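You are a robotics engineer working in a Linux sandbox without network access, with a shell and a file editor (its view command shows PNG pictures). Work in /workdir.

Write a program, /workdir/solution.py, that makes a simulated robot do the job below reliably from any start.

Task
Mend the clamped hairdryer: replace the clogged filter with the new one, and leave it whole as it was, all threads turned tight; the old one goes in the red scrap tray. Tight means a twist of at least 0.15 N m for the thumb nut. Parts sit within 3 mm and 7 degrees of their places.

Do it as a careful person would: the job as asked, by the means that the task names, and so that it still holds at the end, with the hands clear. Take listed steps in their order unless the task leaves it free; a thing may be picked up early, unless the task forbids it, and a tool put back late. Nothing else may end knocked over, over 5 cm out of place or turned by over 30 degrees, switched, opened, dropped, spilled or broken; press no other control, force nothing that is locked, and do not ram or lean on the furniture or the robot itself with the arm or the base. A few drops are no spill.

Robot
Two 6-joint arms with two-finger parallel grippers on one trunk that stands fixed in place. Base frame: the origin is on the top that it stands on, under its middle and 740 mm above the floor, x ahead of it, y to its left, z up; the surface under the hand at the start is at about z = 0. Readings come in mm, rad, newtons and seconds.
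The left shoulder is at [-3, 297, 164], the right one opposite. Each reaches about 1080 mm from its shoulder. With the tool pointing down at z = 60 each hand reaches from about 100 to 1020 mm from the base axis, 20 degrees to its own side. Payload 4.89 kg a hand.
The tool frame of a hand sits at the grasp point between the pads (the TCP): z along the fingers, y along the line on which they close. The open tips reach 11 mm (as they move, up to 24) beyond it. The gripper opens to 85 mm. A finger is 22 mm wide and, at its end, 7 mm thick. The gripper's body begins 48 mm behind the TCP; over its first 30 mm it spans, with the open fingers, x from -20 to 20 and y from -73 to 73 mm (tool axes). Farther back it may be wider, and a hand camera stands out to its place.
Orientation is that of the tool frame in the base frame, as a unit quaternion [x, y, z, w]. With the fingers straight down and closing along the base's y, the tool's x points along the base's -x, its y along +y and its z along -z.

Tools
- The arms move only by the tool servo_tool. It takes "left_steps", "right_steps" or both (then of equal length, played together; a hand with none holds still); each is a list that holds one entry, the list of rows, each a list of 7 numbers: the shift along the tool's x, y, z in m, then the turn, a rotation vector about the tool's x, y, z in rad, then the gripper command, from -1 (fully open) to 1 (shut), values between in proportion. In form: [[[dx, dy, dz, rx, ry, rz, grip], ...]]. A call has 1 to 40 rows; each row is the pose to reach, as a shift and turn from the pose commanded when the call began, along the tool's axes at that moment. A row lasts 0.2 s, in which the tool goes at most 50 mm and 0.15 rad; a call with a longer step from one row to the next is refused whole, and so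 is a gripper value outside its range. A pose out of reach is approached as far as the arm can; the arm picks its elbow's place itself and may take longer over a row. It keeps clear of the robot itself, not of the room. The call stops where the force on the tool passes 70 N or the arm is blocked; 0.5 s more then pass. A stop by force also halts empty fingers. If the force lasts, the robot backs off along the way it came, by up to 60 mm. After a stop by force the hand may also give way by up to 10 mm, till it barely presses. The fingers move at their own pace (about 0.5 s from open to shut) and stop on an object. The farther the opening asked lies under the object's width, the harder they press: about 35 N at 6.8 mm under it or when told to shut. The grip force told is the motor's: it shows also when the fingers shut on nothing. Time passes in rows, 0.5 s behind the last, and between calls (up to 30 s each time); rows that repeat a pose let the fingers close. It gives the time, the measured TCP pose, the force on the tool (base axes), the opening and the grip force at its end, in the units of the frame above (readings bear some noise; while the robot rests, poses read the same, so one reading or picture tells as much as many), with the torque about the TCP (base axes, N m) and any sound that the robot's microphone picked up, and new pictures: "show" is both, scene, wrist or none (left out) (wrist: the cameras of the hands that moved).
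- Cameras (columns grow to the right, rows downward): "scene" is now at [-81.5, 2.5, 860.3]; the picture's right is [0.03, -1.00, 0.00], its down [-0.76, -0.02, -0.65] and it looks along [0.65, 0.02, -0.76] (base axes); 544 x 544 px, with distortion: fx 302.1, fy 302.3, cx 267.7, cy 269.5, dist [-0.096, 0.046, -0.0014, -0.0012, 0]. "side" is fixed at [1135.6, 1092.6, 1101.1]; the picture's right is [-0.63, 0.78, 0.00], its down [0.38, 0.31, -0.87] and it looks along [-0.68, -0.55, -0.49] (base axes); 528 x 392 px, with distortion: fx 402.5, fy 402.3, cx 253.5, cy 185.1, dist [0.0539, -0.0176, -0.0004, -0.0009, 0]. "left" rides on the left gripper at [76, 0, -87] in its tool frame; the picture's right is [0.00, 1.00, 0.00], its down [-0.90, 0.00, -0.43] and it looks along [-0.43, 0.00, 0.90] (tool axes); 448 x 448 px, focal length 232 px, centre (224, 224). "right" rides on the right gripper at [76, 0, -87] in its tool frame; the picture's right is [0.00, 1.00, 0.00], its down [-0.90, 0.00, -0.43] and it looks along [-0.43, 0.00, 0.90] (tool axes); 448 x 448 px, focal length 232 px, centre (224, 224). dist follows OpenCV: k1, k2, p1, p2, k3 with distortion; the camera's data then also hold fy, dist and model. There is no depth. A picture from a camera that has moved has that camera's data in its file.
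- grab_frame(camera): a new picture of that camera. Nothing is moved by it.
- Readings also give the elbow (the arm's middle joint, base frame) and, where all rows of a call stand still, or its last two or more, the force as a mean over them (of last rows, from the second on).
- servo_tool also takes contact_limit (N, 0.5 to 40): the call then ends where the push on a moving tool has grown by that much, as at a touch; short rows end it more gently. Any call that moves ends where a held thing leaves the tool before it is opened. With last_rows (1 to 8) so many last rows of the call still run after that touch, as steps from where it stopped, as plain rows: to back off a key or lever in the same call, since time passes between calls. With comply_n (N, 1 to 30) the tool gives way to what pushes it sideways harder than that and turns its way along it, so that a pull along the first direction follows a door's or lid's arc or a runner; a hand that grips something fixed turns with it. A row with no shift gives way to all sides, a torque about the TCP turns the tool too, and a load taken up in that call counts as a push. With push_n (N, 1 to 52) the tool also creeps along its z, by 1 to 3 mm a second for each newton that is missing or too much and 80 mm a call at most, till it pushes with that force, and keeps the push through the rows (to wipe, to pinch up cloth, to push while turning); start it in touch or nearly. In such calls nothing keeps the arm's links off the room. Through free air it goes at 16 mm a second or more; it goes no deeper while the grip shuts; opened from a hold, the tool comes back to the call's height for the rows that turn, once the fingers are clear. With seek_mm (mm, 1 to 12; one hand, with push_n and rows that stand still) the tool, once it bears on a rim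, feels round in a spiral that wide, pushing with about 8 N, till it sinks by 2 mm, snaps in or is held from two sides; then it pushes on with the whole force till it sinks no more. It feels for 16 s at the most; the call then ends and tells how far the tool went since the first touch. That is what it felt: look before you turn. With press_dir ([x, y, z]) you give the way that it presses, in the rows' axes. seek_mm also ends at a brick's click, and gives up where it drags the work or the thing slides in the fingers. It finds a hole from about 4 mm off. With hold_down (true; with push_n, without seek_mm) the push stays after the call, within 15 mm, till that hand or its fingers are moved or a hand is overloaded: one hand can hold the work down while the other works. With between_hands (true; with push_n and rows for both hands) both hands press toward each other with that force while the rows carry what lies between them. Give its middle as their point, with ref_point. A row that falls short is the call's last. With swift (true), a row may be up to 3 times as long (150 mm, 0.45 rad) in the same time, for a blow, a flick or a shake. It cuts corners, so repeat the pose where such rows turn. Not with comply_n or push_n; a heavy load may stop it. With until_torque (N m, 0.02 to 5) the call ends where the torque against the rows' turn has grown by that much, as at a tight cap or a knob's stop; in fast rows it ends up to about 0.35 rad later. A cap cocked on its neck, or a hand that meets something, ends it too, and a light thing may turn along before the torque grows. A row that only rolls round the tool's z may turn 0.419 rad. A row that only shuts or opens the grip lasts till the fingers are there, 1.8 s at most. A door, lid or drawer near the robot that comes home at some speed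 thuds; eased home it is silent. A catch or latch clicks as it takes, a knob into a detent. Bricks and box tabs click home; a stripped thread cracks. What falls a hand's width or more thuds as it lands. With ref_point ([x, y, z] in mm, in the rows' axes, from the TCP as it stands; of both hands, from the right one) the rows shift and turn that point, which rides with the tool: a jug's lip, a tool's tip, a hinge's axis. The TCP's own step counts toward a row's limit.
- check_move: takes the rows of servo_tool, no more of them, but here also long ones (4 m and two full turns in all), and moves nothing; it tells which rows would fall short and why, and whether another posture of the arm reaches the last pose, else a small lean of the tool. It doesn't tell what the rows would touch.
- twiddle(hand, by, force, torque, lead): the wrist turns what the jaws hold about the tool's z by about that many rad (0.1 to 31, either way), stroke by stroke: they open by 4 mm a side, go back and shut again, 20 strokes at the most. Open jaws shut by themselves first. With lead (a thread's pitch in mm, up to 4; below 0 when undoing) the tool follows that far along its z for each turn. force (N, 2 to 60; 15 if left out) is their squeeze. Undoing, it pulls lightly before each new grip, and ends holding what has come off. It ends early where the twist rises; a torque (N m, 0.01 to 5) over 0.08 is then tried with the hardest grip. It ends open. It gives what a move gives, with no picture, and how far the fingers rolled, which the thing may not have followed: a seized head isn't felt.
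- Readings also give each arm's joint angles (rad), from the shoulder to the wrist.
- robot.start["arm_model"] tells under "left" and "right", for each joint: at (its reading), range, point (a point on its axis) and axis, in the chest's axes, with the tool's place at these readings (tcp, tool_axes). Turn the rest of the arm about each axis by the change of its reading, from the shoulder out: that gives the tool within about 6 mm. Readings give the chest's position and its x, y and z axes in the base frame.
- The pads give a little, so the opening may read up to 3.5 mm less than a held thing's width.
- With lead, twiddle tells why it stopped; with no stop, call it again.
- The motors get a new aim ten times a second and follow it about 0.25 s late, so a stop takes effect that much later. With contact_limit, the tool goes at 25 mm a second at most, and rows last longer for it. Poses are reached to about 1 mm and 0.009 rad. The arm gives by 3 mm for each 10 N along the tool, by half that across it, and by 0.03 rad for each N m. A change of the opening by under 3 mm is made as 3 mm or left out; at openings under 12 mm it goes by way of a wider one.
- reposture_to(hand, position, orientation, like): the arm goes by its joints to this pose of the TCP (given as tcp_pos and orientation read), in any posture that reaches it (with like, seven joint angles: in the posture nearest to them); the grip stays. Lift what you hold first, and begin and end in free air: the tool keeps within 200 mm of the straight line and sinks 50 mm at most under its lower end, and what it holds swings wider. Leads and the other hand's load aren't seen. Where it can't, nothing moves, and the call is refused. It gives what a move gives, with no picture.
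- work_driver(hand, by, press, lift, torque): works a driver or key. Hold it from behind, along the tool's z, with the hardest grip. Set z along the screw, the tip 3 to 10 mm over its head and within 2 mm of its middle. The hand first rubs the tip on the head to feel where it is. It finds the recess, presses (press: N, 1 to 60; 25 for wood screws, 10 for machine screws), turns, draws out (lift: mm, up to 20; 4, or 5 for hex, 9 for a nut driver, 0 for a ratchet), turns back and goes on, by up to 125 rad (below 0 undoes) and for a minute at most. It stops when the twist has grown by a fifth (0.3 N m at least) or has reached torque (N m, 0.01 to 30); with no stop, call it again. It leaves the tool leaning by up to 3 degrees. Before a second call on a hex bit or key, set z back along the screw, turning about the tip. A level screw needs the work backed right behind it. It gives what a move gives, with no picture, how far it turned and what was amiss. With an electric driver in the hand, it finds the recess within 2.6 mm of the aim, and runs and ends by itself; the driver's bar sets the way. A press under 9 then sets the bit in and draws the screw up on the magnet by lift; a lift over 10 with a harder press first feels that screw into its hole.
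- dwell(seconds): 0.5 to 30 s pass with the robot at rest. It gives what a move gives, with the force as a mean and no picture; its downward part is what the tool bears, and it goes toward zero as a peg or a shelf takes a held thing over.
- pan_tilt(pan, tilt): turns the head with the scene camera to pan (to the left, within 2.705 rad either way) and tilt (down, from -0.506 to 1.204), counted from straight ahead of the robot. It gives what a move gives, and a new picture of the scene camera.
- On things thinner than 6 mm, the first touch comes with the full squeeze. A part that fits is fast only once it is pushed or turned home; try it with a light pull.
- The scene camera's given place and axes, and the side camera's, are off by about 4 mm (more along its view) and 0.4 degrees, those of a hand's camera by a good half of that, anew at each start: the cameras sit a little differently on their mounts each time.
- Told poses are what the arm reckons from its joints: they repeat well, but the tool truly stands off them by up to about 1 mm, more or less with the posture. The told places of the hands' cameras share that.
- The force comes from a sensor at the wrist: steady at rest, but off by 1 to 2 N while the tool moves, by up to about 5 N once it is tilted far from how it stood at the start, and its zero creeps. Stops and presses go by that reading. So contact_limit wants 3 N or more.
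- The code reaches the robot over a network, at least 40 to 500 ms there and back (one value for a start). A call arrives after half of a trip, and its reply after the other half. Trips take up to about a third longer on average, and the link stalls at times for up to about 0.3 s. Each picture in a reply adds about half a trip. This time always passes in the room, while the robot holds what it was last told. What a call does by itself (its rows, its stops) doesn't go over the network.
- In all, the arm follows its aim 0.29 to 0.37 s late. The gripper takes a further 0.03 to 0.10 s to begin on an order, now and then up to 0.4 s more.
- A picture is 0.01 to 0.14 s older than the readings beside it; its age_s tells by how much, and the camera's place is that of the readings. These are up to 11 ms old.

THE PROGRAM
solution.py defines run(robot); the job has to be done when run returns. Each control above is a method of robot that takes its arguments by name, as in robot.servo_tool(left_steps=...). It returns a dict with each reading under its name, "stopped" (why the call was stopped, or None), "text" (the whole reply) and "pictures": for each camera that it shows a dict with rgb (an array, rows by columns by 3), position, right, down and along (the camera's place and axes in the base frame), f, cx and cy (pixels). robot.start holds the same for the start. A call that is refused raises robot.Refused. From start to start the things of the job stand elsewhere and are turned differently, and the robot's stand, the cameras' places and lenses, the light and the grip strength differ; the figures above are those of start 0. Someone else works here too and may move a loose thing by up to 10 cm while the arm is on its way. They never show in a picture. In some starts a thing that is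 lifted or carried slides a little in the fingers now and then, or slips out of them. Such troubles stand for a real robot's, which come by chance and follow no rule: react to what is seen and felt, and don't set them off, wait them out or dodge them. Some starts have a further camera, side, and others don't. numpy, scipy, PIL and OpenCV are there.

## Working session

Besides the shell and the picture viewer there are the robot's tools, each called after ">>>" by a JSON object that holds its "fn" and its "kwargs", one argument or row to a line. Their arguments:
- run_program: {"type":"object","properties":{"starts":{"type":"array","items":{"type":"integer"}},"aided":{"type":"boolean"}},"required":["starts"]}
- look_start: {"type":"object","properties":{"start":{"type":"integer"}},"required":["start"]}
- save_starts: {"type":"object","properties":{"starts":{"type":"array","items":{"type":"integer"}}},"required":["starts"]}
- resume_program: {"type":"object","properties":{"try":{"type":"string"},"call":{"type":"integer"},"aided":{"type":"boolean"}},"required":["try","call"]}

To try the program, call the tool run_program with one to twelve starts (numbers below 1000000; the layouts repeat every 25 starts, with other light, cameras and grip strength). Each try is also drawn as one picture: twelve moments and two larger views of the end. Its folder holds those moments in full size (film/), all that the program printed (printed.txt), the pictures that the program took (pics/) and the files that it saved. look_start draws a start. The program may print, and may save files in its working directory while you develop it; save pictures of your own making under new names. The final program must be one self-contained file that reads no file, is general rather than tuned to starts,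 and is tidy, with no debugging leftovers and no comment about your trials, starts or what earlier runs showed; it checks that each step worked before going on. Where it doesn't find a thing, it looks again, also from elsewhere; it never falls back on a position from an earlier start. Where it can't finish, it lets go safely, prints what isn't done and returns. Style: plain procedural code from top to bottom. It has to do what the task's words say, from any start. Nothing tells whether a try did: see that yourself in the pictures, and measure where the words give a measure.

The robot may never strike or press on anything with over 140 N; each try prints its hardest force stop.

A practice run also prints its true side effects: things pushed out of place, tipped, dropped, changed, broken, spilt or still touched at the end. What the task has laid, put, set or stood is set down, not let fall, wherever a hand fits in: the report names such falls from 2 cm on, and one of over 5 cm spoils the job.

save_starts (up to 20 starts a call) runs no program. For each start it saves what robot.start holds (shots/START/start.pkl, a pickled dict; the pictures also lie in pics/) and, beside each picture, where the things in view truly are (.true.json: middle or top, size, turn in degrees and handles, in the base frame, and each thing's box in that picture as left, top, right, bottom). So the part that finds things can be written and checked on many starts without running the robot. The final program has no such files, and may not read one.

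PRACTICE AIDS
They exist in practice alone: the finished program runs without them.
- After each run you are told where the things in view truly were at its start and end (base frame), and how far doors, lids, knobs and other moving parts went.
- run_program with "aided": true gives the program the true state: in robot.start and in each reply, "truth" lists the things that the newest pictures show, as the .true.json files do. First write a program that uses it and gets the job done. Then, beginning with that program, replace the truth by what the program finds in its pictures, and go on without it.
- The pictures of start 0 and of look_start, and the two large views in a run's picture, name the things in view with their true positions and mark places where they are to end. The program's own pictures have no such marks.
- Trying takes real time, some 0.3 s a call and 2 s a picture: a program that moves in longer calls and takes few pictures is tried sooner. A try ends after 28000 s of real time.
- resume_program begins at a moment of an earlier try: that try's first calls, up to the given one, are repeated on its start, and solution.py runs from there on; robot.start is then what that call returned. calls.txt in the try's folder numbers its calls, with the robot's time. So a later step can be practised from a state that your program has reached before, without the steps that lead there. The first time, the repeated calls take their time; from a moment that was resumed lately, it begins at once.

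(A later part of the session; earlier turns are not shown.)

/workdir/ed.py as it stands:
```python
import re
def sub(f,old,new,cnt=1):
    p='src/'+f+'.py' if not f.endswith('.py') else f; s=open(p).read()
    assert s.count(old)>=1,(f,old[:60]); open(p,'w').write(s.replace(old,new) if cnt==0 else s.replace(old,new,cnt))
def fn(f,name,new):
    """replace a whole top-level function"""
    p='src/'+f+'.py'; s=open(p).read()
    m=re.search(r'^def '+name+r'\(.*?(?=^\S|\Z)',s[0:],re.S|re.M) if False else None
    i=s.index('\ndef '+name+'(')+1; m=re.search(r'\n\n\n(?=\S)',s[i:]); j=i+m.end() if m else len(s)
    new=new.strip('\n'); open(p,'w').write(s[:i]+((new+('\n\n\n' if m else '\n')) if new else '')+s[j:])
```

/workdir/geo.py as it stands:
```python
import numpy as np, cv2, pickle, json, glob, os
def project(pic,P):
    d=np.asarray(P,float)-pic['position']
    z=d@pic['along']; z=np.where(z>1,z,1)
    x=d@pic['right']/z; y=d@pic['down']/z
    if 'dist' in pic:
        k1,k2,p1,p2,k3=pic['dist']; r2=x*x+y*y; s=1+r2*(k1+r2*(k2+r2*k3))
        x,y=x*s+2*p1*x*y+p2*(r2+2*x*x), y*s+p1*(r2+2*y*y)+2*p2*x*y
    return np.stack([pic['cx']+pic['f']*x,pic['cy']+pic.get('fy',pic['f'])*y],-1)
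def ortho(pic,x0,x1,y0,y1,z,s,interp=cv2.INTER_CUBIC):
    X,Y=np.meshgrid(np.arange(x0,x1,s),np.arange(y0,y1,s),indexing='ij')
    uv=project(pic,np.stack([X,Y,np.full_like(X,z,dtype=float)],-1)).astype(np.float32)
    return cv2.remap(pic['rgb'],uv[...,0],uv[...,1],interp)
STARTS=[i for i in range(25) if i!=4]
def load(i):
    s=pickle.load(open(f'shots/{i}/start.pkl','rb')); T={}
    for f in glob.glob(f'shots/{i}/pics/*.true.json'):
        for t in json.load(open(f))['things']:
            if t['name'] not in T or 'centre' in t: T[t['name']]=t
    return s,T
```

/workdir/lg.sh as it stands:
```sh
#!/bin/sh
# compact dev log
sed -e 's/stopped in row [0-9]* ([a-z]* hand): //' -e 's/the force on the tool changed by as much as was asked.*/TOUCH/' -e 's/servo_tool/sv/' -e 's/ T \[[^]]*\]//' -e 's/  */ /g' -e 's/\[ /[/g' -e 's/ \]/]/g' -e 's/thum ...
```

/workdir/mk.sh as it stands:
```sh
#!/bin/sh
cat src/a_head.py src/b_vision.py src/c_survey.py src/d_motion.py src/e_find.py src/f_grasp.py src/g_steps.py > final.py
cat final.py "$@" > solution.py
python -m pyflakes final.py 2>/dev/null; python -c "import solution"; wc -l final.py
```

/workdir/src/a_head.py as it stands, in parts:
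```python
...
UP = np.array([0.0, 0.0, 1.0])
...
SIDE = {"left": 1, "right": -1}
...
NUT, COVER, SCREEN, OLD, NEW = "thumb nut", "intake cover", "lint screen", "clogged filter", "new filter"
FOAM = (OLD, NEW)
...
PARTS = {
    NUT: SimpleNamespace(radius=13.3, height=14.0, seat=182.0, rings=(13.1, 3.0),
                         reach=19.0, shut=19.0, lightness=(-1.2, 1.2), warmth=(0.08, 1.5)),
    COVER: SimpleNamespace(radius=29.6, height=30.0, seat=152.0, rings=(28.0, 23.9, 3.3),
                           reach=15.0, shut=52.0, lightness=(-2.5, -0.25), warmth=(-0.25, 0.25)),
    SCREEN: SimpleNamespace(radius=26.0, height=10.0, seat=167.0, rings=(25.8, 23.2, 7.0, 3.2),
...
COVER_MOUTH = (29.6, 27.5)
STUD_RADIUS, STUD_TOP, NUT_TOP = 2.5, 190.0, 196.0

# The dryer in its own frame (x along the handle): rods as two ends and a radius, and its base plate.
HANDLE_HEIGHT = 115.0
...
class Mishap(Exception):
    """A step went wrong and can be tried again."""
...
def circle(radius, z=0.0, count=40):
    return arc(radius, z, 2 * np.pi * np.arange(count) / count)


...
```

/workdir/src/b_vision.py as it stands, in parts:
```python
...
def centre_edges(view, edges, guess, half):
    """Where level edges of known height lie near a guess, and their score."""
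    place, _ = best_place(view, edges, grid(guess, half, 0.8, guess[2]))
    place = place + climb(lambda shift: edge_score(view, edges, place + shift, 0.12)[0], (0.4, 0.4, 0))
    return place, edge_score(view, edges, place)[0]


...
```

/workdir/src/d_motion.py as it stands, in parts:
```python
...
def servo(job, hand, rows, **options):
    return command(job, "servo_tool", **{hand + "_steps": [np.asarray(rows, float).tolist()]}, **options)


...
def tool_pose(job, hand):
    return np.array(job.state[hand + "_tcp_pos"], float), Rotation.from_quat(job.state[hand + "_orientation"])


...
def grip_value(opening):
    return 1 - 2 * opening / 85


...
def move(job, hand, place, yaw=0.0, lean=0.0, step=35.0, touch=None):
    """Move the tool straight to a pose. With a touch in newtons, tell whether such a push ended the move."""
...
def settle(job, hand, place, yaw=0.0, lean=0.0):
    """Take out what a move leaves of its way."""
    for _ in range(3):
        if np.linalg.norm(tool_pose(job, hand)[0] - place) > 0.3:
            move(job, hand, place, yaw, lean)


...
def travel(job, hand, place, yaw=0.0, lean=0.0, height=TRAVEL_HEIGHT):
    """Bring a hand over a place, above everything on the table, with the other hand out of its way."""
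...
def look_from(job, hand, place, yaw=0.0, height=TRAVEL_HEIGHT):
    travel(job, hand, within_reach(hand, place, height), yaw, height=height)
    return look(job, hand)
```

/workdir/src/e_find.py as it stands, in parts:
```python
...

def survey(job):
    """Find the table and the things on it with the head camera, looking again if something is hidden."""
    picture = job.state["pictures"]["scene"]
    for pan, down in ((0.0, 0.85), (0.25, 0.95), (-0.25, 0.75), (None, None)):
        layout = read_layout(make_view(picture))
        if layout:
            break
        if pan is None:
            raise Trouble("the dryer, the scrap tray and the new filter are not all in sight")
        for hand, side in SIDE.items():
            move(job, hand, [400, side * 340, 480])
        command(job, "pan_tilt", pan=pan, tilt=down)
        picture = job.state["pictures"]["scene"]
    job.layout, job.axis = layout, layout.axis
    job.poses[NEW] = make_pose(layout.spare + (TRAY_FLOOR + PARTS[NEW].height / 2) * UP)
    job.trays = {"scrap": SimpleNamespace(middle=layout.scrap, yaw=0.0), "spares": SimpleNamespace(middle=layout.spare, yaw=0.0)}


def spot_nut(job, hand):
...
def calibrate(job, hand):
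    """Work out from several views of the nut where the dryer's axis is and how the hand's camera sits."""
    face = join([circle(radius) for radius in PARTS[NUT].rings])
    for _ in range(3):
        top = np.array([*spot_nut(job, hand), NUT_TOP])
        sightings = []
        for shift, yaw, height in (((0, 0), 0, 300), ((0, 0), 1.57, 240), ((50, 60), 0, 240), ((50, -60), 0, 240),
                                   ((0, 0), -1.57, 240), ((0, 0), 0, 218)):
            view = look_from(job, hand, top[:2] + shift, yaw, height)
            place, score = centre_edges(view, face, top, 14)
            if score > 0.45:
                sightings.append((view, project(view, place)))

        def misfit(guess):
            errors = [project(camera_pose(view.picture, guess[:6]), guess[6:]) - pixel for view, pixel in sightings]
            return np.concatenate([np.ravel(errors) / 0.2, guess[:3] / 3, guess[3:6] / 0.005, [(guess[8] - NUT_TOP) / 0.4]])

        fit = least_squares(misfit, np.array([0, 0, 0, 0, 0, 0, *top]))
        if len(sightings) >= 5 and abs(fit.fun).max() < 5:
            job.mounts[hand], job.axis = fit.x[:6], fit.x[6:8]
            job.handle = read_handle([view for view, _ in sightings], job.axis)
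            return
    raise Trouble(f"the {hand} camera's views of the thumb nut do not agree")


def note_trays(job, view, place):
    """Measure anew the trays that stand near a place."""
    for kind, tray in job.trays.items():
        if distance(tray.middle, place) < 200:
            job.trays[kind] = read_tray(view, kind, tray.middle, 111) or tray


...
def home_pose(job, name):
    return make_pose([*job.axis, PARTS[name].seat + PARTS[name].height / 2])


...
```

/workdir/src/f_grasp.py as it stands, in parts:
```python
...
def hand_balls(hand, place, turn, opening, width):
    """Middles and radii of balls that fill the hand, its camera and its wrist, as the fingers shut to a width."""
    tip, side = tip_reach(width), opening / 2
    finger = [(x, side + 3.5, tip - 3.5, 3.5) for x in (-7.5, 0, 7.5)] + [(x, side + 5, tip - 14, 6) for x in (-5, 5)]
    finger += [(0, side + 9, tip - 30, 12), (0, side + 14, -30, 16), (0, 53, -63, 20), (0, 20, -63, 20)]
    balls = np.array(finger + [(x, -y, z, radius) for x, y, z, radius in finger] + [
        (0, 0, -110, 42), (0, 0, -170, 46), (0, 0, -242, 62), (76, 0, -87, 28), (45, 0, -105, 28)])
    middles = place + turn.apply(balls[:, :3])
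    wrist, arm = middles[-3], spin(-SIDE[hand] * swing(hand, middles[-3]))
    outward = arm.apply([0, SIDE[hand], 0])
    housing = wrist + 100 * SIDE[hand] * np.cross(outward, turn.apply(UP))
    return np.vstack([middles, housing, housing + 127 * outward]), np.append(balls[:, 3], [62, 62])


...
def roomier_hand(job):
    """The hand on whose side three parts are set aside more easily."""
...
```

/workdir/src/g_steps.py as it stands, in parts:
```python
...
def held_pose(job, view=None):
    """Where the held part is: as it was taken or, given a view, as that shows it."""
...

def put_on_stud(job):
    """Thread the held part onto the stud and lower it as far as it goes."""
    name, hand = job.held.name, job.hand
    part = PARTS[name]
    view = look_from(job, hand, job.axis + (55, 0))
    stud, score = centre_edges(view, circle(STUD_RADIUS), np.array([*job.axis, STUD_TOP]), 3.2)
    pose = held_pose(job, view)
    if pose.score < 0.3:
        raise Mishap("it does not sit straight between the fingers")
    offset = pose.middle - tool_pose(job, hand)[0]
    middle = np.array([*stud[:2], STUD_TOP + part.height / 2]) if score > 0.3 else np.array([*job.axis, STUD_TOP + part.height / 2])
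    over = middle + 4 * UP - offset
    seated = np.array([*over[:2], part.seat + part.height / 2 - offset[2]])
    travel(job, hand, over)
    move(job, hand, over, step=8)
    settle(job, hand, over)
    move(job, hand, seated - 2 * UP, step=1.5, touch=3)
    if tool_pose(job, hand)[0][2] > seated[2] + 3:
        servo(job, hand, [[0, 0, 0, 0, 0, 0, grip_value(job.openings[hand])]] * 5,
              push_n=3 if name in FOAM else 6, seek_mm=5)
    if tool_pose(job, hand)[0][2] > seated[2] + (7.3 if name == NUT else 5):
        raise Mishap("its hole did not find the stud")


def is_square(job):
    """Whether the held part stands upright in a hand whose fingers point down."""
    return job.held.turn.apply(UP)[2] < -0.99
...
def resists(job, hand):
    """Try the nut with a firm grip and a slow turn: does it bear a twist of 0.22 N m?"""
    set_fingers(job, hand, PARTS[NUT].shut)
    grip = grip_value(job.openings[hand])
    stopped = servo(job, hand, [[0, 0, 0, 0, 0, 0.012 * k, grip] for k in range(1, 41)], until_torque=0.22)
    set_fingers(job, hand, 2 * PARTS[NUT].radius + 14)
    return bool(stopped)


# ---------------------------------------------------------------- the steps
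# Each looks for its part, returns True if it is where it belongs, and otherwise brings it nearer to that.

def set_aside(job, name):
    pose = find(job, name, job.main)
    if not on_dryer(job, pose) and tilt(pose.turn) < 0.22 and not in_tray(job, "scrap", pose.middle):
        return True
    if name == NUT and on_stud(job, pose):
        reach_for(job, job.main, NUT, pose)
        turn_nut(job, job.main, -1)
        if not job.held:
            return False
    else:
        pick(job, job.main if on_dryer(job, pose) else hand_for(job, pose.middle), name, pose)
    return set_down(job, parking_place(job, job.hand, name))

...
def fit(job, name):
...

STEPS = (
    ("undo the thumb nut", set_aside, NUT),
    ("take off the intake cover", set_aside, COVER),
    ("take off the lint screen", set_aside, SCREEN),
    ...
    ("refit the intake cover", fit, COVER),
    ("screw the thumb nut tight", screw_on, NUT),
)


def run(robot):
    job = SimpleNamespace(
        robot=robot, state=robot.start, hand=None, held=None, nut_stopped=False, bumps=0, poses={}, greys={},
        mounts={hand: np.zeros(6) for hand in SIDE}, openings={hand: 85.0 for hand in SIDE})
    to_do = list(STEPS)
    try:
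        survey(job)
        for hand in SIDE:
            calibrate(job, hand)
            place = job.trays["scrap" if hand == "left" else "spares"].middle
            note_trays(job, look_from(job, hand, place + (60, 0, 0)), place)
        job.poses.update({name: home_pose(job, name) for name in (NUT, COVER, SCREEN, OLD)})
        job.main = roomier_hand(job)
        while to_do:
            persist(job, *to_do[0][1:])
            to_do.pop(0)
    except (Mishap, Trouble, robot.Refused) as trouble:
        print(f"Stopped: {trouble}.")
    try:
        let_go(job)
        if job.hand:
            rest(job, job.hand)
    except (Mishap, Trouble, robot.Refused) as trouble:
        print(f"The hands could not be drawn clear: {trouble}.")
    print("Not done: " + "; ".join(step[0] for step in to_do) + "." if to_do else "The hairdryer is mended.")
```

```bash
cd /workdir && ls runs | tail -12; for r in $(ls runs | grep '^014'); do echo == $r; ./lg.sh $r 170 | grep -E 'stud|seek|TOUCH|held' | tail -32; done
```

```text
010_start2
010_start3
010_start5
010_start6
010_start7
011_start2
012_start2
013_start1
013_start2
014_start1
014_start2
014_start3
== 014_start1
 281.1 twiddle left [581.1 -178.5 218.7] F [0.5, 0.3, 0.0] w 25.5 26.7 it has come off its thread and is still held
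 292.3 sv left [428.7 -45.1 26.3] F [0.2, 0.1, 0.6] w 25.5 16.6 TOUCH
 330.2 sv left [579.6 329.7 29.4] F [0.2, 0.3, 1.0] w 59.5 18.6 TOUCH
 362.2 sv left [378.4 302.6 22.4] F [0.1, 1.3, 0.4] w 50.4 14.1 TOUCH
 392.4 held old pic 40 slide [0.3 -0.5 0.] w 44.1 2.3 [581.2 -179.3 219.9] tilt 0.0 sc 0.79 ERR [1.2 -0.3 -0.1] ttilt 0
 399.8 held old pic 42 slide [0.3 -0.1 0.] w 44.1 2.1 [545.5 154.1 32.1] tilt 0.5 sc 0.77 ERR [0.5 0.1 0.1] ttilt 0
 403.8 sv left [545.6 154.3 29.2] F [-0.3, 0.4, 1.2] w 44.1 2.3 TOUCH
 438.2 held new pic 48 slide [-1.5 1.6 0.] w 43.0 0.0 [503. -344.7 221.5] tilt 0.6 sc 0.09 ERR [8. 15.3 209.5] ttilt 0
 462.6 held new pic 53 slide [-0.3 -0.5 0.] w 43.8 2.0 [494.8 -361. 221.2] tilt 0.1 sc 0.83 ERR [-0.2 -1. 1.2] ttilt 0
 465.1 stud [581. -179.2 190.] off [0.5 0.1 0.] 0.75
 465.1 held new pic 54 slide [-0. -0.5 0.] w 43.8 2.2 [636.2 -179. 220.] tilt 0.1 sc 0.88 ERR [0.2 -1. 1.] ttilt 0
 477.3 sv right [580.1 -179.2 177.1] F [-0.2, -0.1, 0.2] w 44.1 1.4 TOUCH
 508.8 sv left [377.7 302.8 163.7] F [-0.4, 0.5, 0.5] w 43.8 0.1 the held thing left the tool; the commanded pose is now the 
 545.5 stud [580.7 -178.6 190.] off [0.3 0.7 0.] 0.67
 545.5 held screen pic 68 slide [-0. -0.4 0.] w 50.8 15.4 [622.7 -161.2 217.1] tilt 0.7 sc 0.90 ERR [0.7 0.8 0.1] ttilt 1
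 555.8 sv left [580.5 -178. 189.7] F [0.6, 0.2, 1.9] w 50.8 15.4 TOUCH
 591.0 stud [578. -175.9 190.] off [-2.5 3.4 0.] 0.53
 591.0 held cover pic 75 slide [-0.8 -0.6 0.] w 59.1 15.9 [617.9 -163.3 224.6] tilt 0.2 sc 0.52 ERR [0.9 -0.3 0.6] ttilt 0
 599.6 sv left [578.6 -175.4 207.2] F [-0.1, 0.1, 1.2] w 59.1 16.2 TOUCH
 603.4 sv left [578.9 -176.1 203.9] F [-0.8, 0.9, 4.0] w 59.1 15.7 seek it sank and bears again, or is held from two sides; the comm
 603.4 PRINT The cover: its hole did not find the stud. Trying again.
 615.7 sv left [579.6 329.6 31.2] F [0.2, 0.6, 0.1] w 58.4 15.0 TOUCH
 646.2 stud [581.4 -179.2 190.] off [1. 0.1 0.] 0.40
 646.2 held cover pic 81 slide [0. -0.7 0.] w 58.4 15.8 [617.5 -163.4 222.3] tilt 0.0 sc 0.73 ERR [0.5 0.6 0.3] ttilt 0
 658.2 sv left [581.5 -178.3 182.8] F [-0.4, -0.1, 1.0] w 58.4 15.7 TOUCH
 692.9 stud [581. -178.8 190.] off [0.5 0.5 0.] 0.80
 692.9 held nut pic 88 slide [0.2 -0.4 0.] w 25.5 16.7 [619.5 -163.6 218.6] tilt 0.2 sc 0.91 ERR [1.5 0.4 0.6] ttilt 0
 700.1 sv left [579.9 -178.4 213.8] F [-0.3, 0.3, 0.8] w 25.5 16.1 TOUCH
 704.5 sv left [579.8 -178.2 213.7] F [0.6, -1.4, -0.6] w 25.5 16.2 seek it sank and bears again, or is held from two sides; the comm
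== 014_start2
 268.4 twiddle right [550.3 13.4 218.9] F [0.3, -0.1, -0.3] w 25.5 24.9 it has come off its thread and is still held
 282.1 sv right [441.2 -129.3 25.9] F [0.3, -0.1, 0.7] w 25.5 25.8 TOUCH
 312.3 sv right [590.5 -134.7 30.3] F [0.2, -0.4, 0.8] w 59.2 19.8 TOUCH
 344.5 sv right [594.2 -465. 23.] F [0.3, -0.1, 0.5] w 51.3 20.4 TOUCH
 374.9 held old pic 40 slide [0.6 -0.5 0.] w 43.6 1.9 [551.5 12.4 220.6] tilt 0.1 sc 0.69 ERR [0.5 -0.6 0.6] ttilt 1
 381.8 held old pic 42 slide [-0.1 -1.1 0.] w 43.6 2.0 [475.4 298.3 32.8] tilt 0.2 sc 0.75 ERR [0.4 -0.7 -0.2] ttilt 1
 385.9 sv left [476.3 298.9 29.] F [-0.3, -0.2, 0.0] w 43.6 2.2 TOUCH
 419.9 held new pic 48 slide [-0. 0.3 0.] w 43.6 2.2 [550.2 -258.3 217.8] tilt 0.6 sc 0.79 ERR [-1.8 0.7 1.8] ttilt 1
 422.7 stud [550.3 13.4 190.] off [-0.5 -0.4 0.] 0.82
 422.7 held new pic 49 slide [0.1 0.2 0.] w 44.0 2.7 [604.3 14.4 217.1] tilt 0.5 sc 0.82 ERR [-1.7 0.4 2.1] ttilt 1
 429.4 sv right [551.2 13.9 218.7] F [-0.2, -0.7, 0.1] w 43.6 1.4 TOUCH
 437.5 sv right [551.2 13.1 180.9] F [0.7, -0.1, 0.8] w 44.0 2.6 seek it sank and bears again, or is held from two sides; the com
 471.6 stud [550.6 13.6 190.] off [-0.2 -0.2 0.] 0.78
 471.6 held screen pic 56 slide [0.4 0.5 0.] w 50.8 18.0 [606.9 14. 220.] tilt 0.3 sc 0.85 ERR [-0.1 -0. 0.] ttilt 0
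 481.8 sv right [550.8 12.9 189.5] F [0.0, 0.3, 0.5] w 50.8 17.6 TOUCH
 511.8 stud [550.9 13.2 190.] off [0.1 -0.6 0.] 0.55
 511.8 held cover pic 63 slide [0. -0. 0.] w 59.2 20.5 [605. 14.5 224.4] tilt 0.5 sc 0.69 ERR [-0. 0.5 0.4] ttilt 0
 556.6 stud [550.4 13.8 190.] off [-0.4 0. 0.] 0.85
 556.6 held nut pic 70 slide [0.3 0.5 0.] w 25.5 20.0 [605.5 14.5 218.4] tilt 0.3 sc 0.85 ERR [-0.5 0.5 -0.6] ttilt 0
 563.9 sv right [550.2 13.1 213.6] F [-0.6, -0.3, 0.3] w 25.5 20.4 TOUCH
 581.2 sv right [549.9 12.7 212.7] F [8.3, 7.2, 8.1] w 25.5 20.3 seek 
== 014_start3
 257.5 twiddle right [424.4 46.6 218.8] F [0.2, -0.1, -1.0] w 26.5 29.8 it has come off its thread and is still held
 271.5 sv right [441.4 -323.9 26.] F [0.3, 0.3, 0.8] w 26.5 29.8 TOUCH
 305.8 sv right [536.7 -335.5 29.8] F [0.5, 0.1, 0.2] w 58.8 23.1 TOUCH
 336.1 sv right [546.5 -30. 22.6] F [0.0, -0.1, 0.8] w 50.4 23.7 TOUCH
 364.3 held old pic 40 slide [-0.3 0.3 0.] w 42.8 2.0 [424.3 47.4 221.2] tilt 0.0 sc 0.77 ERR [0.3 0.4 0.2] ttilt 0
 371.9 held old pic 42 slide [-0. 0.1 0.] w 42.8 2.2 [477.2 350.7 32.8] tilt 0.5 sc 0.77 ERR [0.2 -0.3 -0.2] ttilt 0
 376.1 sv left [478.8 350.6 28.7] F [-0.4, -0.1, 0.8] w 42.8 1.8 TOUCH
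 410.3 held new pic 48 slide [0.4 0.3 0.] w 43.3 2.9 [467.1 -148.9 221.9] tilt 0.4 sc 0.81 ERR [0.1 0.1 0.9] ttilt 0
 412.9 stud [424.9 46.3 190.] off [0.1 -0.7 0.] 0.68
 412.9 held new pic 49 slide [0.4 0.2 0.] w 43.3 2.5 [479.6 47.8 221.] tilt 0.6 sc 0.81 ERR [0.6 -0.2 -0.] ttilt 1
 421.2 sv right [424.6 46.4 204.] F [0.3, 0.8, -0.3] w 42.8 1.7 TOUCH
 439.6 sv right [424. 46.8 174.2] F [0.2, -1.2, -0.1] w 42.4 0.5 seek it sank and bears again, or is held from two sides; the com
 471.7 stud [424.9 46.7 190.] off [0.1 -0.3 0.] 0.72
 471.7 held screen pic 56 slide [-0.3 -0.1 0.] w 50.4 17.7 [479.2 46.9 220.2] tilt 0.1 sc 0.87 ERR [1.2 -0.1 0.2] ttilt 0
 481.9 sv right [425.3 46.7 189.7] F [-0.5, -0.1, 0.1] w 50.4 17.9 TOUCH
 516.4 stud [424.7 46.2 190.] off [-0.1 -0.8 0.] 0.62
 516.4 held cover pic 63 slide [0.1 0.1 0.] w 58.8 23.5 [481. 47.9 220.6] tilt 0.7 sc 0.73 ERR [0. -0.1 0.6] ttilt 1
 526.0 sv right [425. 46.4 182.8] F [-0.3, 0.1, 0.4] w 58.8 23.0 TOUCH
 561.0 stud [425.4 47. 190.] off [0.6 -0. 0.] 0.79
 561.0 held nut pic 70 slide [0. 0.2 0.] w 26.5 23.7 [481.5 47.8 218.3] tilt 0.0 sc 0.86 ERR [0.5 -0.2 0.3] ttilt 0
 568.4 sv right [425. 46.7 214.1] F [-0.2, -0.3, 0.2] w 26.5 23.7 TOUCH
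 573.1 sv right [424.9 46.6 213.8] F [0.6, 1.6, -0.1] w 26.5 22.7 seek it sank and bears again, or is held from two sides; the com
```

```bash
cd /workdir && cat > e1.py <<'EOF'
from ed import *
sub('f_grasp','''    finger = [(x, side + 3.5, tip - 3.5, 3.5) for x in (-7.5, 0, 7.5)] + [(x, side + 5, tip - 14, 6) for x in (-5, 5)]
    finger += [(0, side + 9, tip - 30, 12), (0, side + 14, -30, 16), (0, 53, -63, 20), (0, 20, -63, 20)]
''','''    finger = [(x, y + 3.5, tip - 3.5, 3.5) for x in (-7.5, 0, 7.5) for y in np.linspace(side, width / 2, 3)]
    finger += [(-5, side + 5, tip - 14, 6), (5, side + 5, tip - 14, 6), (0, side + 9, tip - 30, 12),
               (0, side + 14, -30, 16), (0, 53, -63, 20), (0, 20, -63, 20)]
''')
sub('e_find','''            job.mounts[hand], job.axis = fit.x[:6], fit.x[6:8]
''','''            job.mounts[hand], job.axis = fit.x[:6], fit.x[6:8]
            job.studs[hand] = np.array([*job.axis, STUD_TOP])
''')
sub('e_find','''    job.trays = {"scrap": SimpleNamespace(middle=layout.scrap, yaw=0.0), "spares": SimpleNamespace(middle=layout.spare, yaw=0.0)}
''','''    job.trays = {"scrap": SimpleNamespace(middle=layout.scrap, yaw=0.0),
                 "spares": SimpleNamespace(middle=layout.spare, yaw=0.0)}
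''')
fn('g_steps','put_on_stud','''
def put_on_stud(job):
    """Thread the held part onto the stud and lower it as far as it goes."""
    name, hand = job.held.name, job.hand
    part = PARTS[name]
    view = look_from(job, hand, job.axis + (55, 0))
    stud, score = centre_edges(view, circle(STUD_RADIUS), job.studs[hand], 3.2)
    if score > 0.66:
        job.studs[hand] = stud
    pose = held_pose(job, view)
    if pose.score < 0.3:
        raise Mishap("it does not sit straight between the fingers")
    over = job.studs[hand] + (part.height / 2 + 4) * UP - (pose.middle - tool_pose(job, hand)[0])
    seated = over[2] - (STUD_TOP + 4 - part.seat)
    travel(job, hand, over)
    move(job, hand, over, step=8)
    settle(job, hand, over)
    for _ in range(2):
        move(job, hand, [*tool_pose(job, hand)[0][:2], seated - 2], step=1.5, touch=3)
        if tool_pose(job, hand)[0][2] > seated + 3:
            servo(job, hand, [[0, 0, 0, 0, 0, 0, grip_value(job.openings[hand])]] * 5,
                  push_n=3 if name in FOAM else 6, seek_mm=5)
        if tool_pose(job, hand)[0][2] < seated + (NUT_LEAD_IN if name == NUT else 4):
            return
    raise Mishap("its hole did not find the stud")
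''')
sub('a_head','''STUD_RADIUS, STUD_TOP, NUT_TOP = 2.5, 190.0, 196.0
''','''STUD_RADIUS, STUD_TOP, NUT_TOP = 2.5, 190.0, 196.0
NUT_LEAD_IN = 7.3  # the nut is over the stud's tip once it is less than this above its seat
''')
sub('g_steps','''    return bool(stopped)
''','''    return "torque" in (stopped or "")
''')
sub('g_steps','''# Each looks for its part, returns True if it is where it belongs, and otherwise brings it nearer to that.

''','''# Each looks for its part, returns True if it is where it belongs, and otherwise brings it nearer to that.

def take_bearings(job, name):
    survey(job)
    for hand, kind in (("left", "scrap"), ("right", "spares")):
        calibrate(job, hand)
        place = job.trays[kind].middle
        note_trays(job, look_from(job, hand, place + (60, 0, 0)), place)
    job.poses.update({part: home_pose(job, part) for part in (name, COVER, SCREEN, OLD)})
    job.main = roomier_hand(job)
    return True


''')
sub('g_steps','''STEPS = (
''','''STEPS = (
    ("find the dryer and the trays", take_bearings, NUT),
''')
sub('g_steps','''    ("screw the thumb nut tight", screw_on, NUT),
''','''    ("screw the thumb nut tight", screw_on, NUT),
    ("see that the clogged filter is still in the scrap tray", scrap, OLD),
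''')
sub('g_steps','''        survey(job)
        for hand in SIDE:
            calibrate(job, hand)
            place = job.trays["scrap" if hand == "left" else "spares"].middle
            note_trays(job, look_from(job, hand, place + (60, 0, 0)), place)
        job.poses.update({name: home_pose(job, name) for name in (NUT, COVER, SCREEN, OLD)})
        job.main = roomier_hand(job)
        while''','''        while''')
sub('g_steps','''bumps=0, poses={}, greys={},
''','''bumps=0,
        poses={}, greys={}, studs={},
''')
sub('e_find','''    picture = job.state["pictures"]["scene"]
    for pan''','''    picture = job.robot.start["pictures"]["scene"]
    for pan''')
EOF
python e1.py && ./mk.sh dev.py
```

```text
1210 final.py
```

>>> {"fn": "run_program", "kwargs": {
  "starts": [25,30,31,32,33,34,35,36]
}}

```text
start 25: the program ran to its end; ended at 783 s after 353 calls; force stops 0; side effects: none; picture: runs/015_start25/film.png
truly, at the start (base frame, mm): clamped hairdryer middle [579.0, -33.0, 95.0], turned 31.0 degrees; new filter middle [588.0, -280.0, 12.0], turned -76.0 degrees; lint screen middle [555.0, -61.0, 172.0], turned 31.0 degrees; intake cover middle [555.0, -61.0, 167.0], turned 31.0 degrees; thumb nut middle [555.0, -61.0, 189.0], turned 31.0 degrees; red scrap tray top [614.0, 231.0, 5.0], turned 67.0 degrees; spares tray middle [563.0, -272.0, 6.0], turned 102.0 degrees; dryer leaflet middle [311.0, -6.0, 133.0], turned 91.0 degrees; red scrap tray middle [614.0, 231.0, 11.0], turned 67.0 degrees
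truly, at the end (base frame, mm): clamped hairdryer middle [578.0, -33.0, 95.0], turned 31.0 degrees; new filter middle [554.0, -62.0, 160.0], turned -75.0 degrees; lint screen middle [554.0, -62.0, 172.0], turned 29.0 degrees; intake cover middle [554.0, -62.0, 167.0], turned 34.0 degrees; thumb nut middle [554.0, -61.0, 189.0], turned -93.0 degrees; clogged filter middle [612.0, 230.0, 12.0], turned 30.0 degrees; red scrap tray top [614.0, 231.0, 5.0], turned 67.0 degrees; spares tray middle [563.0, -272.0, 6.0], turned 102.0 degrees; red scrap tray middle [614.0, 231.0, 11.0], turned 67.0 degrees
The intake cover: it slipped out of the fingers. Trying again.
The hairdryer is mended.
pics 86 real 947 cpu 23 sim 783

start 30: the program ran to its end; ended at 802 s after 331 calls; force stops 0; side effects: none; picture: runs/015_start30/film.png
truly, at the start (base frame, mm): clamped hairdryer middle [613.0, 69.0, 95.0], turned 57.0 degrees; new filter middle [532.0, -276.0, 12.0], turned 73.0 degrees; lint screen middle [604.0, 33.0, 172.0], turned 57.0 degrees; intake cover middle [604.0, 33.0, 167.0], turned 57.0 degrees; thumb nut middle [604.0, 33.0, 189.0], turned 57.0 degrees; red scrap tray top [588.0, 277.0, 5.0], turned 91.0 degrees; spares tray middle [567.0, -285.0, 6.0], turned 91.0 degrees; red scrap tray middle [588.0, 277.0, 11.0], turned 91.0 degrees; dryer leaflet middle [301.0, 26.0, 133.0], turned 101.0 degrees
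truly, at the end (base frame, mm): clamped hairdryer middle [612.0, 68.0, 95.0], turned 57.0 degrees; new filter middle [603.0, 33.0, 160.0], turned 74.0 degrees; intake cover middle [603.0, 32.0, 167.0], turned 57.0 degrees; thumb nut middle [603.0, 32.0, 189.0], turned 34.0 degrees; clogged filter middle [586.0, 279.0, 12.0], turned 57.0 degrees; red scrap tray top [588.0, 277.0, 5.0], turned 91.0 degrees; red scrap tray middle [588.0, 277.0, 11.0], turned 91.0 degrees; spares tray middle [567.0, -285.0, 6.0], turned 91.0 degrees
The hairdryer is mended.
pics 82 real 999 cpu 23 sim 802

start 31: the program ran to its end; ended at 857 s after 356 calls; force stops 0; side effects: none; picture: runs/015_start31/film.png
truly, at the start (base frame, mm): clamped hairdryer middle [504.0, -25.0, 95.0], turned 122.0 degrees; new filter middle [509.0, -329.0, 12.0], turned 140.0 degrees; lint screen middle [532.0, -49.0, 172.0], turned 122.0 degrees; intake cover middle [532.0, -49.0, 167.0], turned 122.0 degrees; thumb nut middle [532.0, -49.0, 189.0], turned 122.0 degrees; red scrap tray top [501.0, 200.0, 5.0], turned 88.0 degrees; red scrap tray middle [501.0, 200.0, 11.0], turned 88.0 degrees; spares tray middle [548.0, -309.0, 6.0], turned 92.0 degrees
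truly, at the end (base frame, mm): clamped hairdryer middle [504.0, -26.0, 95.0], turned 122.0 degrees; new filter middle [533.0, -49.0, 160.0], turned 137.0 degrees; lint screen middle [533.0, -49.0, 172.0], turned 122.0 degrees; intake cover middle [533.0, -49.0, 167.0], turned 124.0 degrees; thumb nut middle [533.0, -49.0, 189.0], turned -84.0 degrees; clogged filter middle [502.0, 201.0, 12.0], turned 122.0 degrees; red scrap tray top [501.0, 200.0, 5.0], turned 88.0 degrees; spares tray middle [548.0, -309.0, 6.0], turned 92.0 degrees; red scrap tray middle [501.0, 200.0, 11.0], turned 88.0 degrees
The thumb nut: it slipped out of the fingers. Trying again.
The intake cover: it is no longer where it was seen. Trying again.
The hairdryer is mended.
pics 88 real 1035 cpu 24 sim 856

start 32: the program ran to its end; ended at 863 s after 362 calls; force stops 0; side effects: none; picture: runs/015_start32/film.png
truly, at the start (base frame, mm): clamped hairdryer middle [514.0, -11.0, 95.0], turned 87.0 degrees; new filter middle [489.0, -305.0, 12.0], turned 92.0 degrees; lint screen middle [524.0, -46.0, 172.0], turned 87.0 degrees; intake cover middle [524.0, -46.0, 167.0], turned 87.0 degrees; thumb nut middle [524.0, -46.0, 189.0], turned 87.0 degrees; red scrap tray top [451.0, 208.0, 5.0], turned 92.0 degrees; spares tray middle [520.0, -304.0, 6.0], turned 103.0 degrees; red scrap tray middle [451.0, 208.0, 11.0], turned 92.0 degrees; dryer leaflet middle [210.0, -8.0, 133.0], turned 82.0 degrees
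truly, at the end (base frame, mm): clamped hairdryer middle [514.0, -11.0, 95.0], turned 87.0 degrees; lint screen middle [524.0, -47.0, 172.0], turned 86.0 degrees; intake cover middle [524.0, -47.0, 167.0], turned 86.0 degrees; thumb nut middle [524.0, -47.0, 189.0], turned 63.0 degrees; clogged filter middle [448.0, 210.0, 12.0], turned 86.0 degrees; red scrap tray top [451.0, 208.0, 5.0], turned 92.0 degrees; spares tray middle [520.0, -304.0, 6.0], turned 103.0 degrees; red scrap tray middle [451.0, 208.0, 11.0], turned 92.0 degrees
The intake cover: it is no longer where it was seen. Trying again.
The thumb nut: it slipped out of the fingers. Trying again.
The hairdryer is mended.
pics 89 real 986 cpu 28 sim 863

start 33: the program ran to its end; ended at 826 s after 337 calls; force stops 0; side effects: none; picture: runs/015_start33/film.png
truly, at the start (base frame, mm): clamped hairdryer middle [528.0, -52.0, 95.0], turned 34.0 degrees; new filter middle [495.0, -234.0, 12.0], turned 158.0 degrees; lint screen middle [506.0, -81.0, 172.0], turned 34.0 degrees; intake cover middle [506.0, -81.0, 167.0], turned 34.0 degrees; thumb nut middle [506.0, -81.0, 189.0], turned 34.0 degrees; red scrap tray top [517.0, 282.0, 5.0], turned 97.0 degrees; red scrap tray middle [517.0, 282.0, 11.0], turned 97.0 degrees; spares tray middle [535.0, -277.0, 6.0], turned 85.0 degrees
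truly, at the end (base frame, mm): clamped hairdryer middle [527.0, -52.0, 95.0], turned 34.0 degrees; lint screen middle [505.0, -81.0, 172.0], turned 34.0 degrees; intake cover middle [505.0, -81.0, 167.0], turned 34.0 degrees; thumb nut middle [505.0, -82.0, 189.0], turned 1.0 degrees; clogged filter middle [516.0, 283.0, 12.0], turned 36.0 degrees; red scrap tray top [517.0, 282.0, 5.0], turned 97.0 degrees; red scrap tray middle [517.0, 282.0, 11.0], turned 97.0 degrees; spares tray middle [535.0, -277.0, 6.0], turned 85.0 degrees
truly, parts that move: pink aftercare box left front ear turns from 90 (shut) to 0 (open) degrees: -0 at the start, -0 to -0 on the way, -0 at the end; pink aftercare box left side turns from 90 (shut) to 0 (open) degrees: -0 at the start, -0 to -0 on the way, -0 at the end; pink aftercare box front wall turns from 90 (shut) to 0 (open) degrees: -0 at the start, -0 to -0 on the way, -0 at the end; pink aftercare box inner wall turns from 90 (shut) to 0 (open) degrees: 0 at the start, 0 to 0 on the way, 0 at the end
The hairdryer is mended.
pics 82 real 995 cpu 25 sim 826

start 34: the program ran to its end; ended at 558 s after 230 calls; force stops 0; side effects: dry filter on the floor; picture: runs/015_start34/film.png
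truly, at the start (base frame, mm): clamped hairdryer middle [616.0, -42.0, 95.0], turned 114.0 degrees; new filter middle [554.0, -304.0, 12.0], turned -74.0 degrees; lint screen middle [641.0, -69.0, 172.0], turned 114.0 degrees; intake cover middle [641.0, -69.0, 167.0], turned 114.0 degrees; thumb nut middle [641.0, -69.0, 189.0], turned 114.0 degrees; red scrap tray top [592.0, 234.0, 5.0], turned 86.0 degrees; dryer leaflet middle [298.0, 15.0, 133.0], turned 100.0 degrees; spares tray middle [551.0, -289.0, 6.0], turned 105.0 degrees; red scrap tray middle [592.0, 234.0, 11.0], turned 86.0 degrees
truly, at the end (base frame, mm): clamped hairdryer middle [616.0, -42.0, 95.0], turned 114.0 degrees; new filter middle [1480.0, -296.0, -714.0], turned 162.0 degrees; lint screen middle [456.0, 366.0, 5.0], turned 110.0 degrees; intake cover middle [562.0, 411.0, 15.0], turned 114.0 degrees; thumb nut middle [658.0, 405.0, 7.0], turned 166.0 degrees; clogged filter middle [591.0, 236.0, 12.0], turned 113.0 degrees; red scrap tray top [592.0, 234.0, 5.0], turned 86.0 degrees; red scrap tray middle [592.0, 234.0, 11.0], turned 86.0 degrees; spares tray middle [551.0, -289.0, 6.0], turned 105.0 degrees
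The thumb nut: it slipped out of the fingers. Trying again.
The new filter: it slipped out of the fingers. Trying again.
Stopped: the new filter is nowhere in sight.
Not done: fit the new filter; refit the lint screen; refit the intake cover; screw the thumb nut tight; see that the clogged filter is still in the scrap tray.
pics 71 real 651 cpu 65 sim 558

start 35: the program ran to its end; ended at 839 s after 331 calls; force stops 0; side effects: none; picture: runs/015_start35/film.png
truly, at the start (base frame, mm): clamped hairdryer middle [552.0, -114.0, 95.0], turned 65.0 degrees; new filter middle [545.0, -364.0, 12.0], turned 162.0 degrees; lint screen middle [548.0, -151.0, 172.0], turned 65.0 degrees; intake cover middle [548.0, -151.0, 167.0], turned 65.0 degrees; thumb nut middle [548.0, -151.0, 189.0], turned 65.0 degrees; red scrap tray top [494.0, 180.0, 5.0], turned 115.0 degrees; dryer leaflet middle [238.0, -70.0, 133.0], turned 91.0 degrees; spares tray middle [556.0, -397.0, 6.0], turned 72.0 degrees; red scrap tray middle [494.0, 180.0, 11.0], turned 115.0 degrees
truly, at the end (base frame, mm): clamped hairdryer middle [552.0, -115.0, 95.0], turned 64.0 degrees; lint screen middle [548.0, -151.0, 172.0], turned 66.0 degrees; intake cover middle [548.0, -152.0, 167.0], turned 65.0 degrees; thumb nut middle [548.0, -151.0, 189.0], turned 94.0 degrees; clogged filter middle [493.0, 180.0, 12.0], turned 65.0 degrees; red scrap tray top [494.0, 180.0, 5.0], turned 115.0 degrees; spares tray middle [556.0, -397.0, 6.0], turned 72.0 degrees; red scrap tray middle [494.0, 180.0, 11.0], turned 115.0 degrees
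truly, parts that move: pink aftercare box inner wall turns from 90 (shut) to 0 (open) degrees: 0 at the start, 0 to 0 on the way, 0 at the end
The intake cover: it is no longer where it was seen. Trying again.
The hairdryer is mended.
pics 82 real 981 cpu 24 sim 839

start 36: the program ran to its end; ended at 369 s after 131 calls; force stops 0; side effects: none; picture: runs/015_start36/film.png
truly, at the start (base frame, mm): clamped hairdryer middle [454.0, -114.0, 95.0], turned 76.0 degrees; new filter middle [517.0, -332.0, 12.0], turned 162.0 degrees; lint screen middle [457.0, -151.0, 172.0], turned 76.0 degrees; intake cover middle [457.0, -151.0, 167.0], turned 76.0 degrees; thumb nut middle [457.0, -151.0, 189.0], turned 76.0 degrees; red scrap tray top [511.0, 178.0, 5.0], turned 89.0 degrees; spares tray middle [480.0, -371.0, 6.0], turned 87.0 degrees; red scrap tray middle [511.0, 178.0, 11.0], turned 89.0 degrees; dryer leaflet middle [204.0, -120.0, 133.0], turned 97.0 degrees
truly, at the end (base frame, mm): clamped hairdryer middle [454.0, -114.0, 95.0], turned 76.0 degrees; new filter middle [517.0, -332.0, 12.0], turned 162.0 degrees; lint screen middle [612.0, 54.0, 5.0], turned 75.0 degrees; intake cover middle [484.0, 366.0, 15.0], turned 77.0 degrees; thumb nut middle [297.0, 279.0, 7.0], turned 115.0 degrees; clogged filter middle [458.0, -151.0, 160.0], turned 76.0 degrees; red scrap tray top [511.0, 178.0, 5.0], turned 89.0 degrees; spares tray middle [480.0, -371.0, 6.0], turned 87.0 degrees; red scrap tray middle [511.0, 178.0, 11.0], turned 89.0 degrees
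Stopped: the hand has no room to take the clogged filter where it lies.
Not done: put the clogged filter in the scrap tray; fit the new filter; refit the lint screen; refit the intake cover; screw the thumb nut tight; see that the clogged filter is still in the scrap tray.
pics 38 real 474 cpu 8 sim 369
```

```bash
cd /workdir && for s in 25 31 32 34; do echo == $s; ./lg.sh 015_start$s 170 | grep -B4 -A3 -E 'slipped' | grep -v -E 'recheck|tray' ; done; echo; ./lg.sh 015_start36 170 | tail -8
```

```text
== 25
 496.5 grasps left 755 yaw 0.00 lean 0.00 open 73 z 30.0 cost -1.4
 507.7 sv left [657.2 447.3 237.5] F [-0.8, -0.7, -0.3] w 48.7 0.0 the held thing left the tool; the commanded pose is now the 
 507.7 PRINT The cover: it slipped out of the fingers. Trying again.
 511.1 find cover pic 64 [622.3 554.6 14.8] tilt 1.7 sc 0.60
 511.1 grasps left 730 yaw 0.00 lean 0.00 open 73 z 30.0 cost -1.4
== 31
 225.3 grasps right 1 yaw 0.00 lean 0.00 open 41 z 212.9 cost 0.0
 267.2 twiddle right [532.4 -48.8 219.] F [0.7, 0.5, -0.9] w 26.5 38.9 it has come off its thread and is still held
 267.2 park right [414. -174. 0.] swing 0.29
 268.6 sv right [532. -48.8 238.5] F [0.3, -0.7, -1.0] w 19.0 0.2 the held thing left the tool; the commanded pose is now the
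 268.6 PRINT The nut: it slipped out of the fingers. Trying again.
 276.3 find nut pic 26 [532.3 -48.4 194.5] tilt 1.1 sc 0.80
 276.3 grasps right 1 yaw 0.00 lean 0.00 open 41 z 213.5 cost 0.0
== 32
 594.9 grasps right 579 yaw 0.00 lean 0.00 open 41 z 26.0 cost -1.4
 606.3 sv right [404.7 -182.8 54.6] F [0.3, -0.1, -0.2] w 18.9 0.1 the held thing left the tool; the commanded pose is now the
 606.3 PRINT The nut: it slipped out of the fingers. Trying again.
 611.3 find nut pic 74 [402.9 -182.5 6.5] tilt 2.0 sc 0.94
 611.3 grasps right 576 yaw 0.00 lean 0.00 open 41 z 26.0 cost -1.4
== 34
 216.9 grasps left 1 yaw 0.00 lean 0.00 open 41 z 212.5 cost 0.0
 269.5 twiddle left [641.4 -69.3 219.4] F [0.2, 0.2, -0.6] w 26.0 35.8 it has come off its thread and is still held
 269.5 park left [657. 405. 0.] swing -0.20
 276.8 sv left [657.3 405.6 66.] F [0.1, 0.2, 0.3] w 19.2 0.1 the held thing left the tool; the commanded pose is now the 
 276.8 PRINT The nut: it slipped out of the fingers. Trying again.
 282.7 find nut pic 26 [656.9 405.4 6.7] tilt 3.9 sc 0.95
 290.6 find cover pic 28 [642.1 -69.3 166.5] tilt 0.8 sc 0.59
 290.6 grasps left 1 yaw 0.00 lean 0.00 open 73 z 182.0 cost 0.0
--
 421.3 held new pic 49 slide [0.1 -0. 0.] w 43.5 2.6 [554.2 -304.8 221.4] tilt 0.0 sc 0.86
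 424.2 sv right [696.5 -69.7 237.9] F [-0.6, 0.0, -0.6] w 42.8 0.1 the held thing left the tool; the commanded pose is now th
 424.2 held new pic 50 slide [1.7 -0.8 0.] w 42.8 0.1 [697.7 -70.5 220.7] tilt 0.0 sc 0.10
 424.2 PRINT The new: it slipped out of the fingers. Trying again.
 551.4 PRINT Stopped: the new is nowhere in sight.

 346.9 park left [612. 54. 0.] swing 0.38
 355.8 sv left [612. 53.5 22.5] F [0.7, -1.1, -0.1] w 50.5 23.4 TOUCH
 359.3 recheck 4 screen pic 35 [0.5 -0.6 0.] [612.5 53.4 5.] tilt 0.0 sc 0.84
 365.4 reject old pic 37 [449.3 -151.2 175.5] tilt 0.0 sc 0.51
 365.4 find old pic 37 [457.9 -150.8 159.] tilt 7.2 sc 0.70
 365.4 grasps left 0 []
 365.4 PRINT Stopped: the hand has no room to take the old where it lies.
 369.3 PRINT Not done: put the old in the scrap tray; fit the new; refit the screen; refit the cover; screw the nut tight; see that the clogged filter is still in the scr
```

View /workdir/runs/015_start34/film.png

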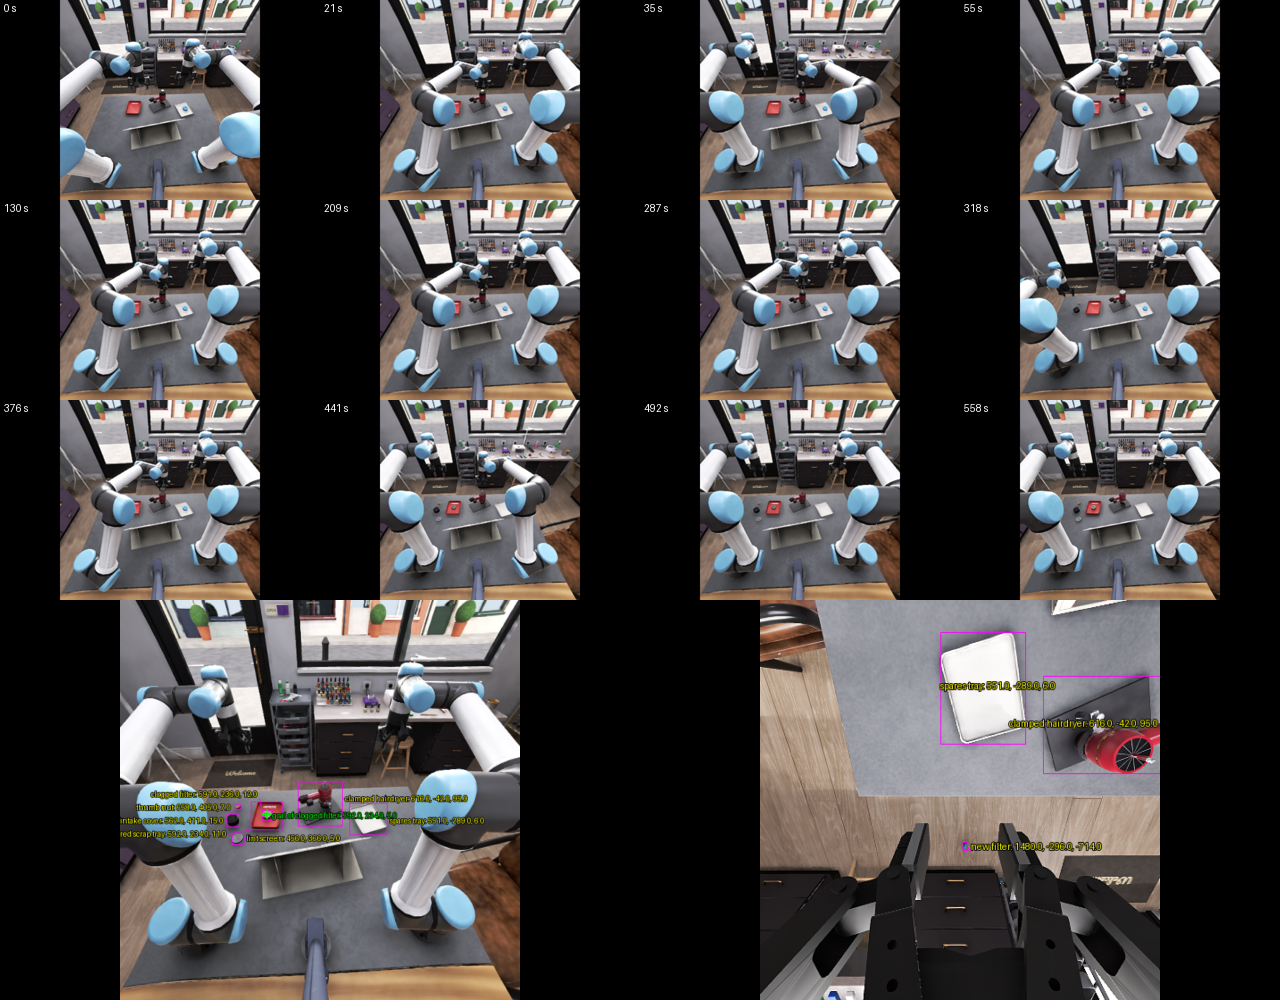

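```bash
cd /workdir && cat t5.py && cat mont.py
```

```text
from final import *
from geo import load,STARTS
from mont import mont
ims=[]
for i in STARTS:
    s,T=load(i); v=make_view(s['pictures']['scene']); L=read_layout(v)
    if L is None: print(i,'NONE'); continue
    T.setdefault('spares tray',T['new filter'])
    T.setdefault('dryer leaflet',T['new filter'])
    g=lambda n: np.array(T[n].get('centre',T[n].get('top')))
    ty=lambda n: np.radians(T[n]['yaw']+90)
    job=SimpleNamespace(layout=L,axis=g('thumb nut')[:2],handle=np.radians(T['clamped hairdryer']['yaw']),poses={NEW:make_pose(g('new filter'))},
        trays={'scrap':SimpleNamespace(middle=g('red scrap tray'),yaw=ty('red scrap tray')),'spares':SimpleNamespace(middle=g('spares tray'),yaw=ty('spares tray'))})
    h=roomier_hand(job); o=colours(v,L.places).astype(np.uint8); sw=[]
    px=lambda p:(int((p[1]-L.places[0,0,1])/3),int((p[0]-L.places[0,0,0])/3))
    for n in (NUT,COVER,SCREEN):
        p=parking_place(job,h,n); job.poses[n]=make_pose(p); cv2.circle(o,px(p),int(PARTS[n].radius/3),(0,255,0),2); sw.append(float(swing(h,p)))
    f=L.leaflet; cv2.line(o,px(f.middle+spin(f.yaw).apply([0,300,0])),px(f.middle-spin(f.yaw).apply([0,300,0])),(255,255,0),2)
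    lf=into_frame(g('dryer leaflet'),f.middle,f.yaw)
    print(i,h[0],'%.2f'%min(sw),'%.2f'%s[h+'_joint angles'][0],int(distance(L.axis,job.axis)),lf[:2].astype(int),int(np.degrees(f.yaw)+90-T['dryer leaflet']['yaw']),end=' ; ')
    ims.append(o[::-1,::-1,::-1].copy())
mont(ims,'v/a.png',4,0.66,labels=STARTS)
import sys,cv2,numpy as np
def mont(files,out,cols=4,scale=1.0,labels=None,crop=None):
    ims=[]
    for i,f in enumerate(files):
        im=cv2.imread(f) if isinstance(f,str) else f
        if crop: im=im[crop[1]:crop[3],crop[0]:crop[2]]
        im=cv2.resize(im,None,fx=scale,fy=scale,interpolation=cv2.INTER_CUBIC if scale>1 else cv2.INTER_AREA)
        l=labels[i] if labels else (f[-22:] if isinstance(f,str) else str(i))
        cv2.putText(im,str(l),(3,14),0,0.45,(0,255,255),1)
        ims.append(im)
    h=max(i.shape[0] for i in ims);w=max(i.shape[1] for i in ims)
    rows=(len(ims)+cols-1)//cols
    o=np.zeros((rows*h,cols*w,3),np.uint8)
    for k,im in enumerate(ims):
        r,c=divmod(k,cols);o[r*h:r*h+im.shape[0],c*w:c*w+im.shape[1]]=im
    cv2.imwrite(out,o)
if __name__=='__main__':
    mont(sys.argv[4:],sys.argv[1],int(sys.argv[2]),float(sys.argv[3]))
```

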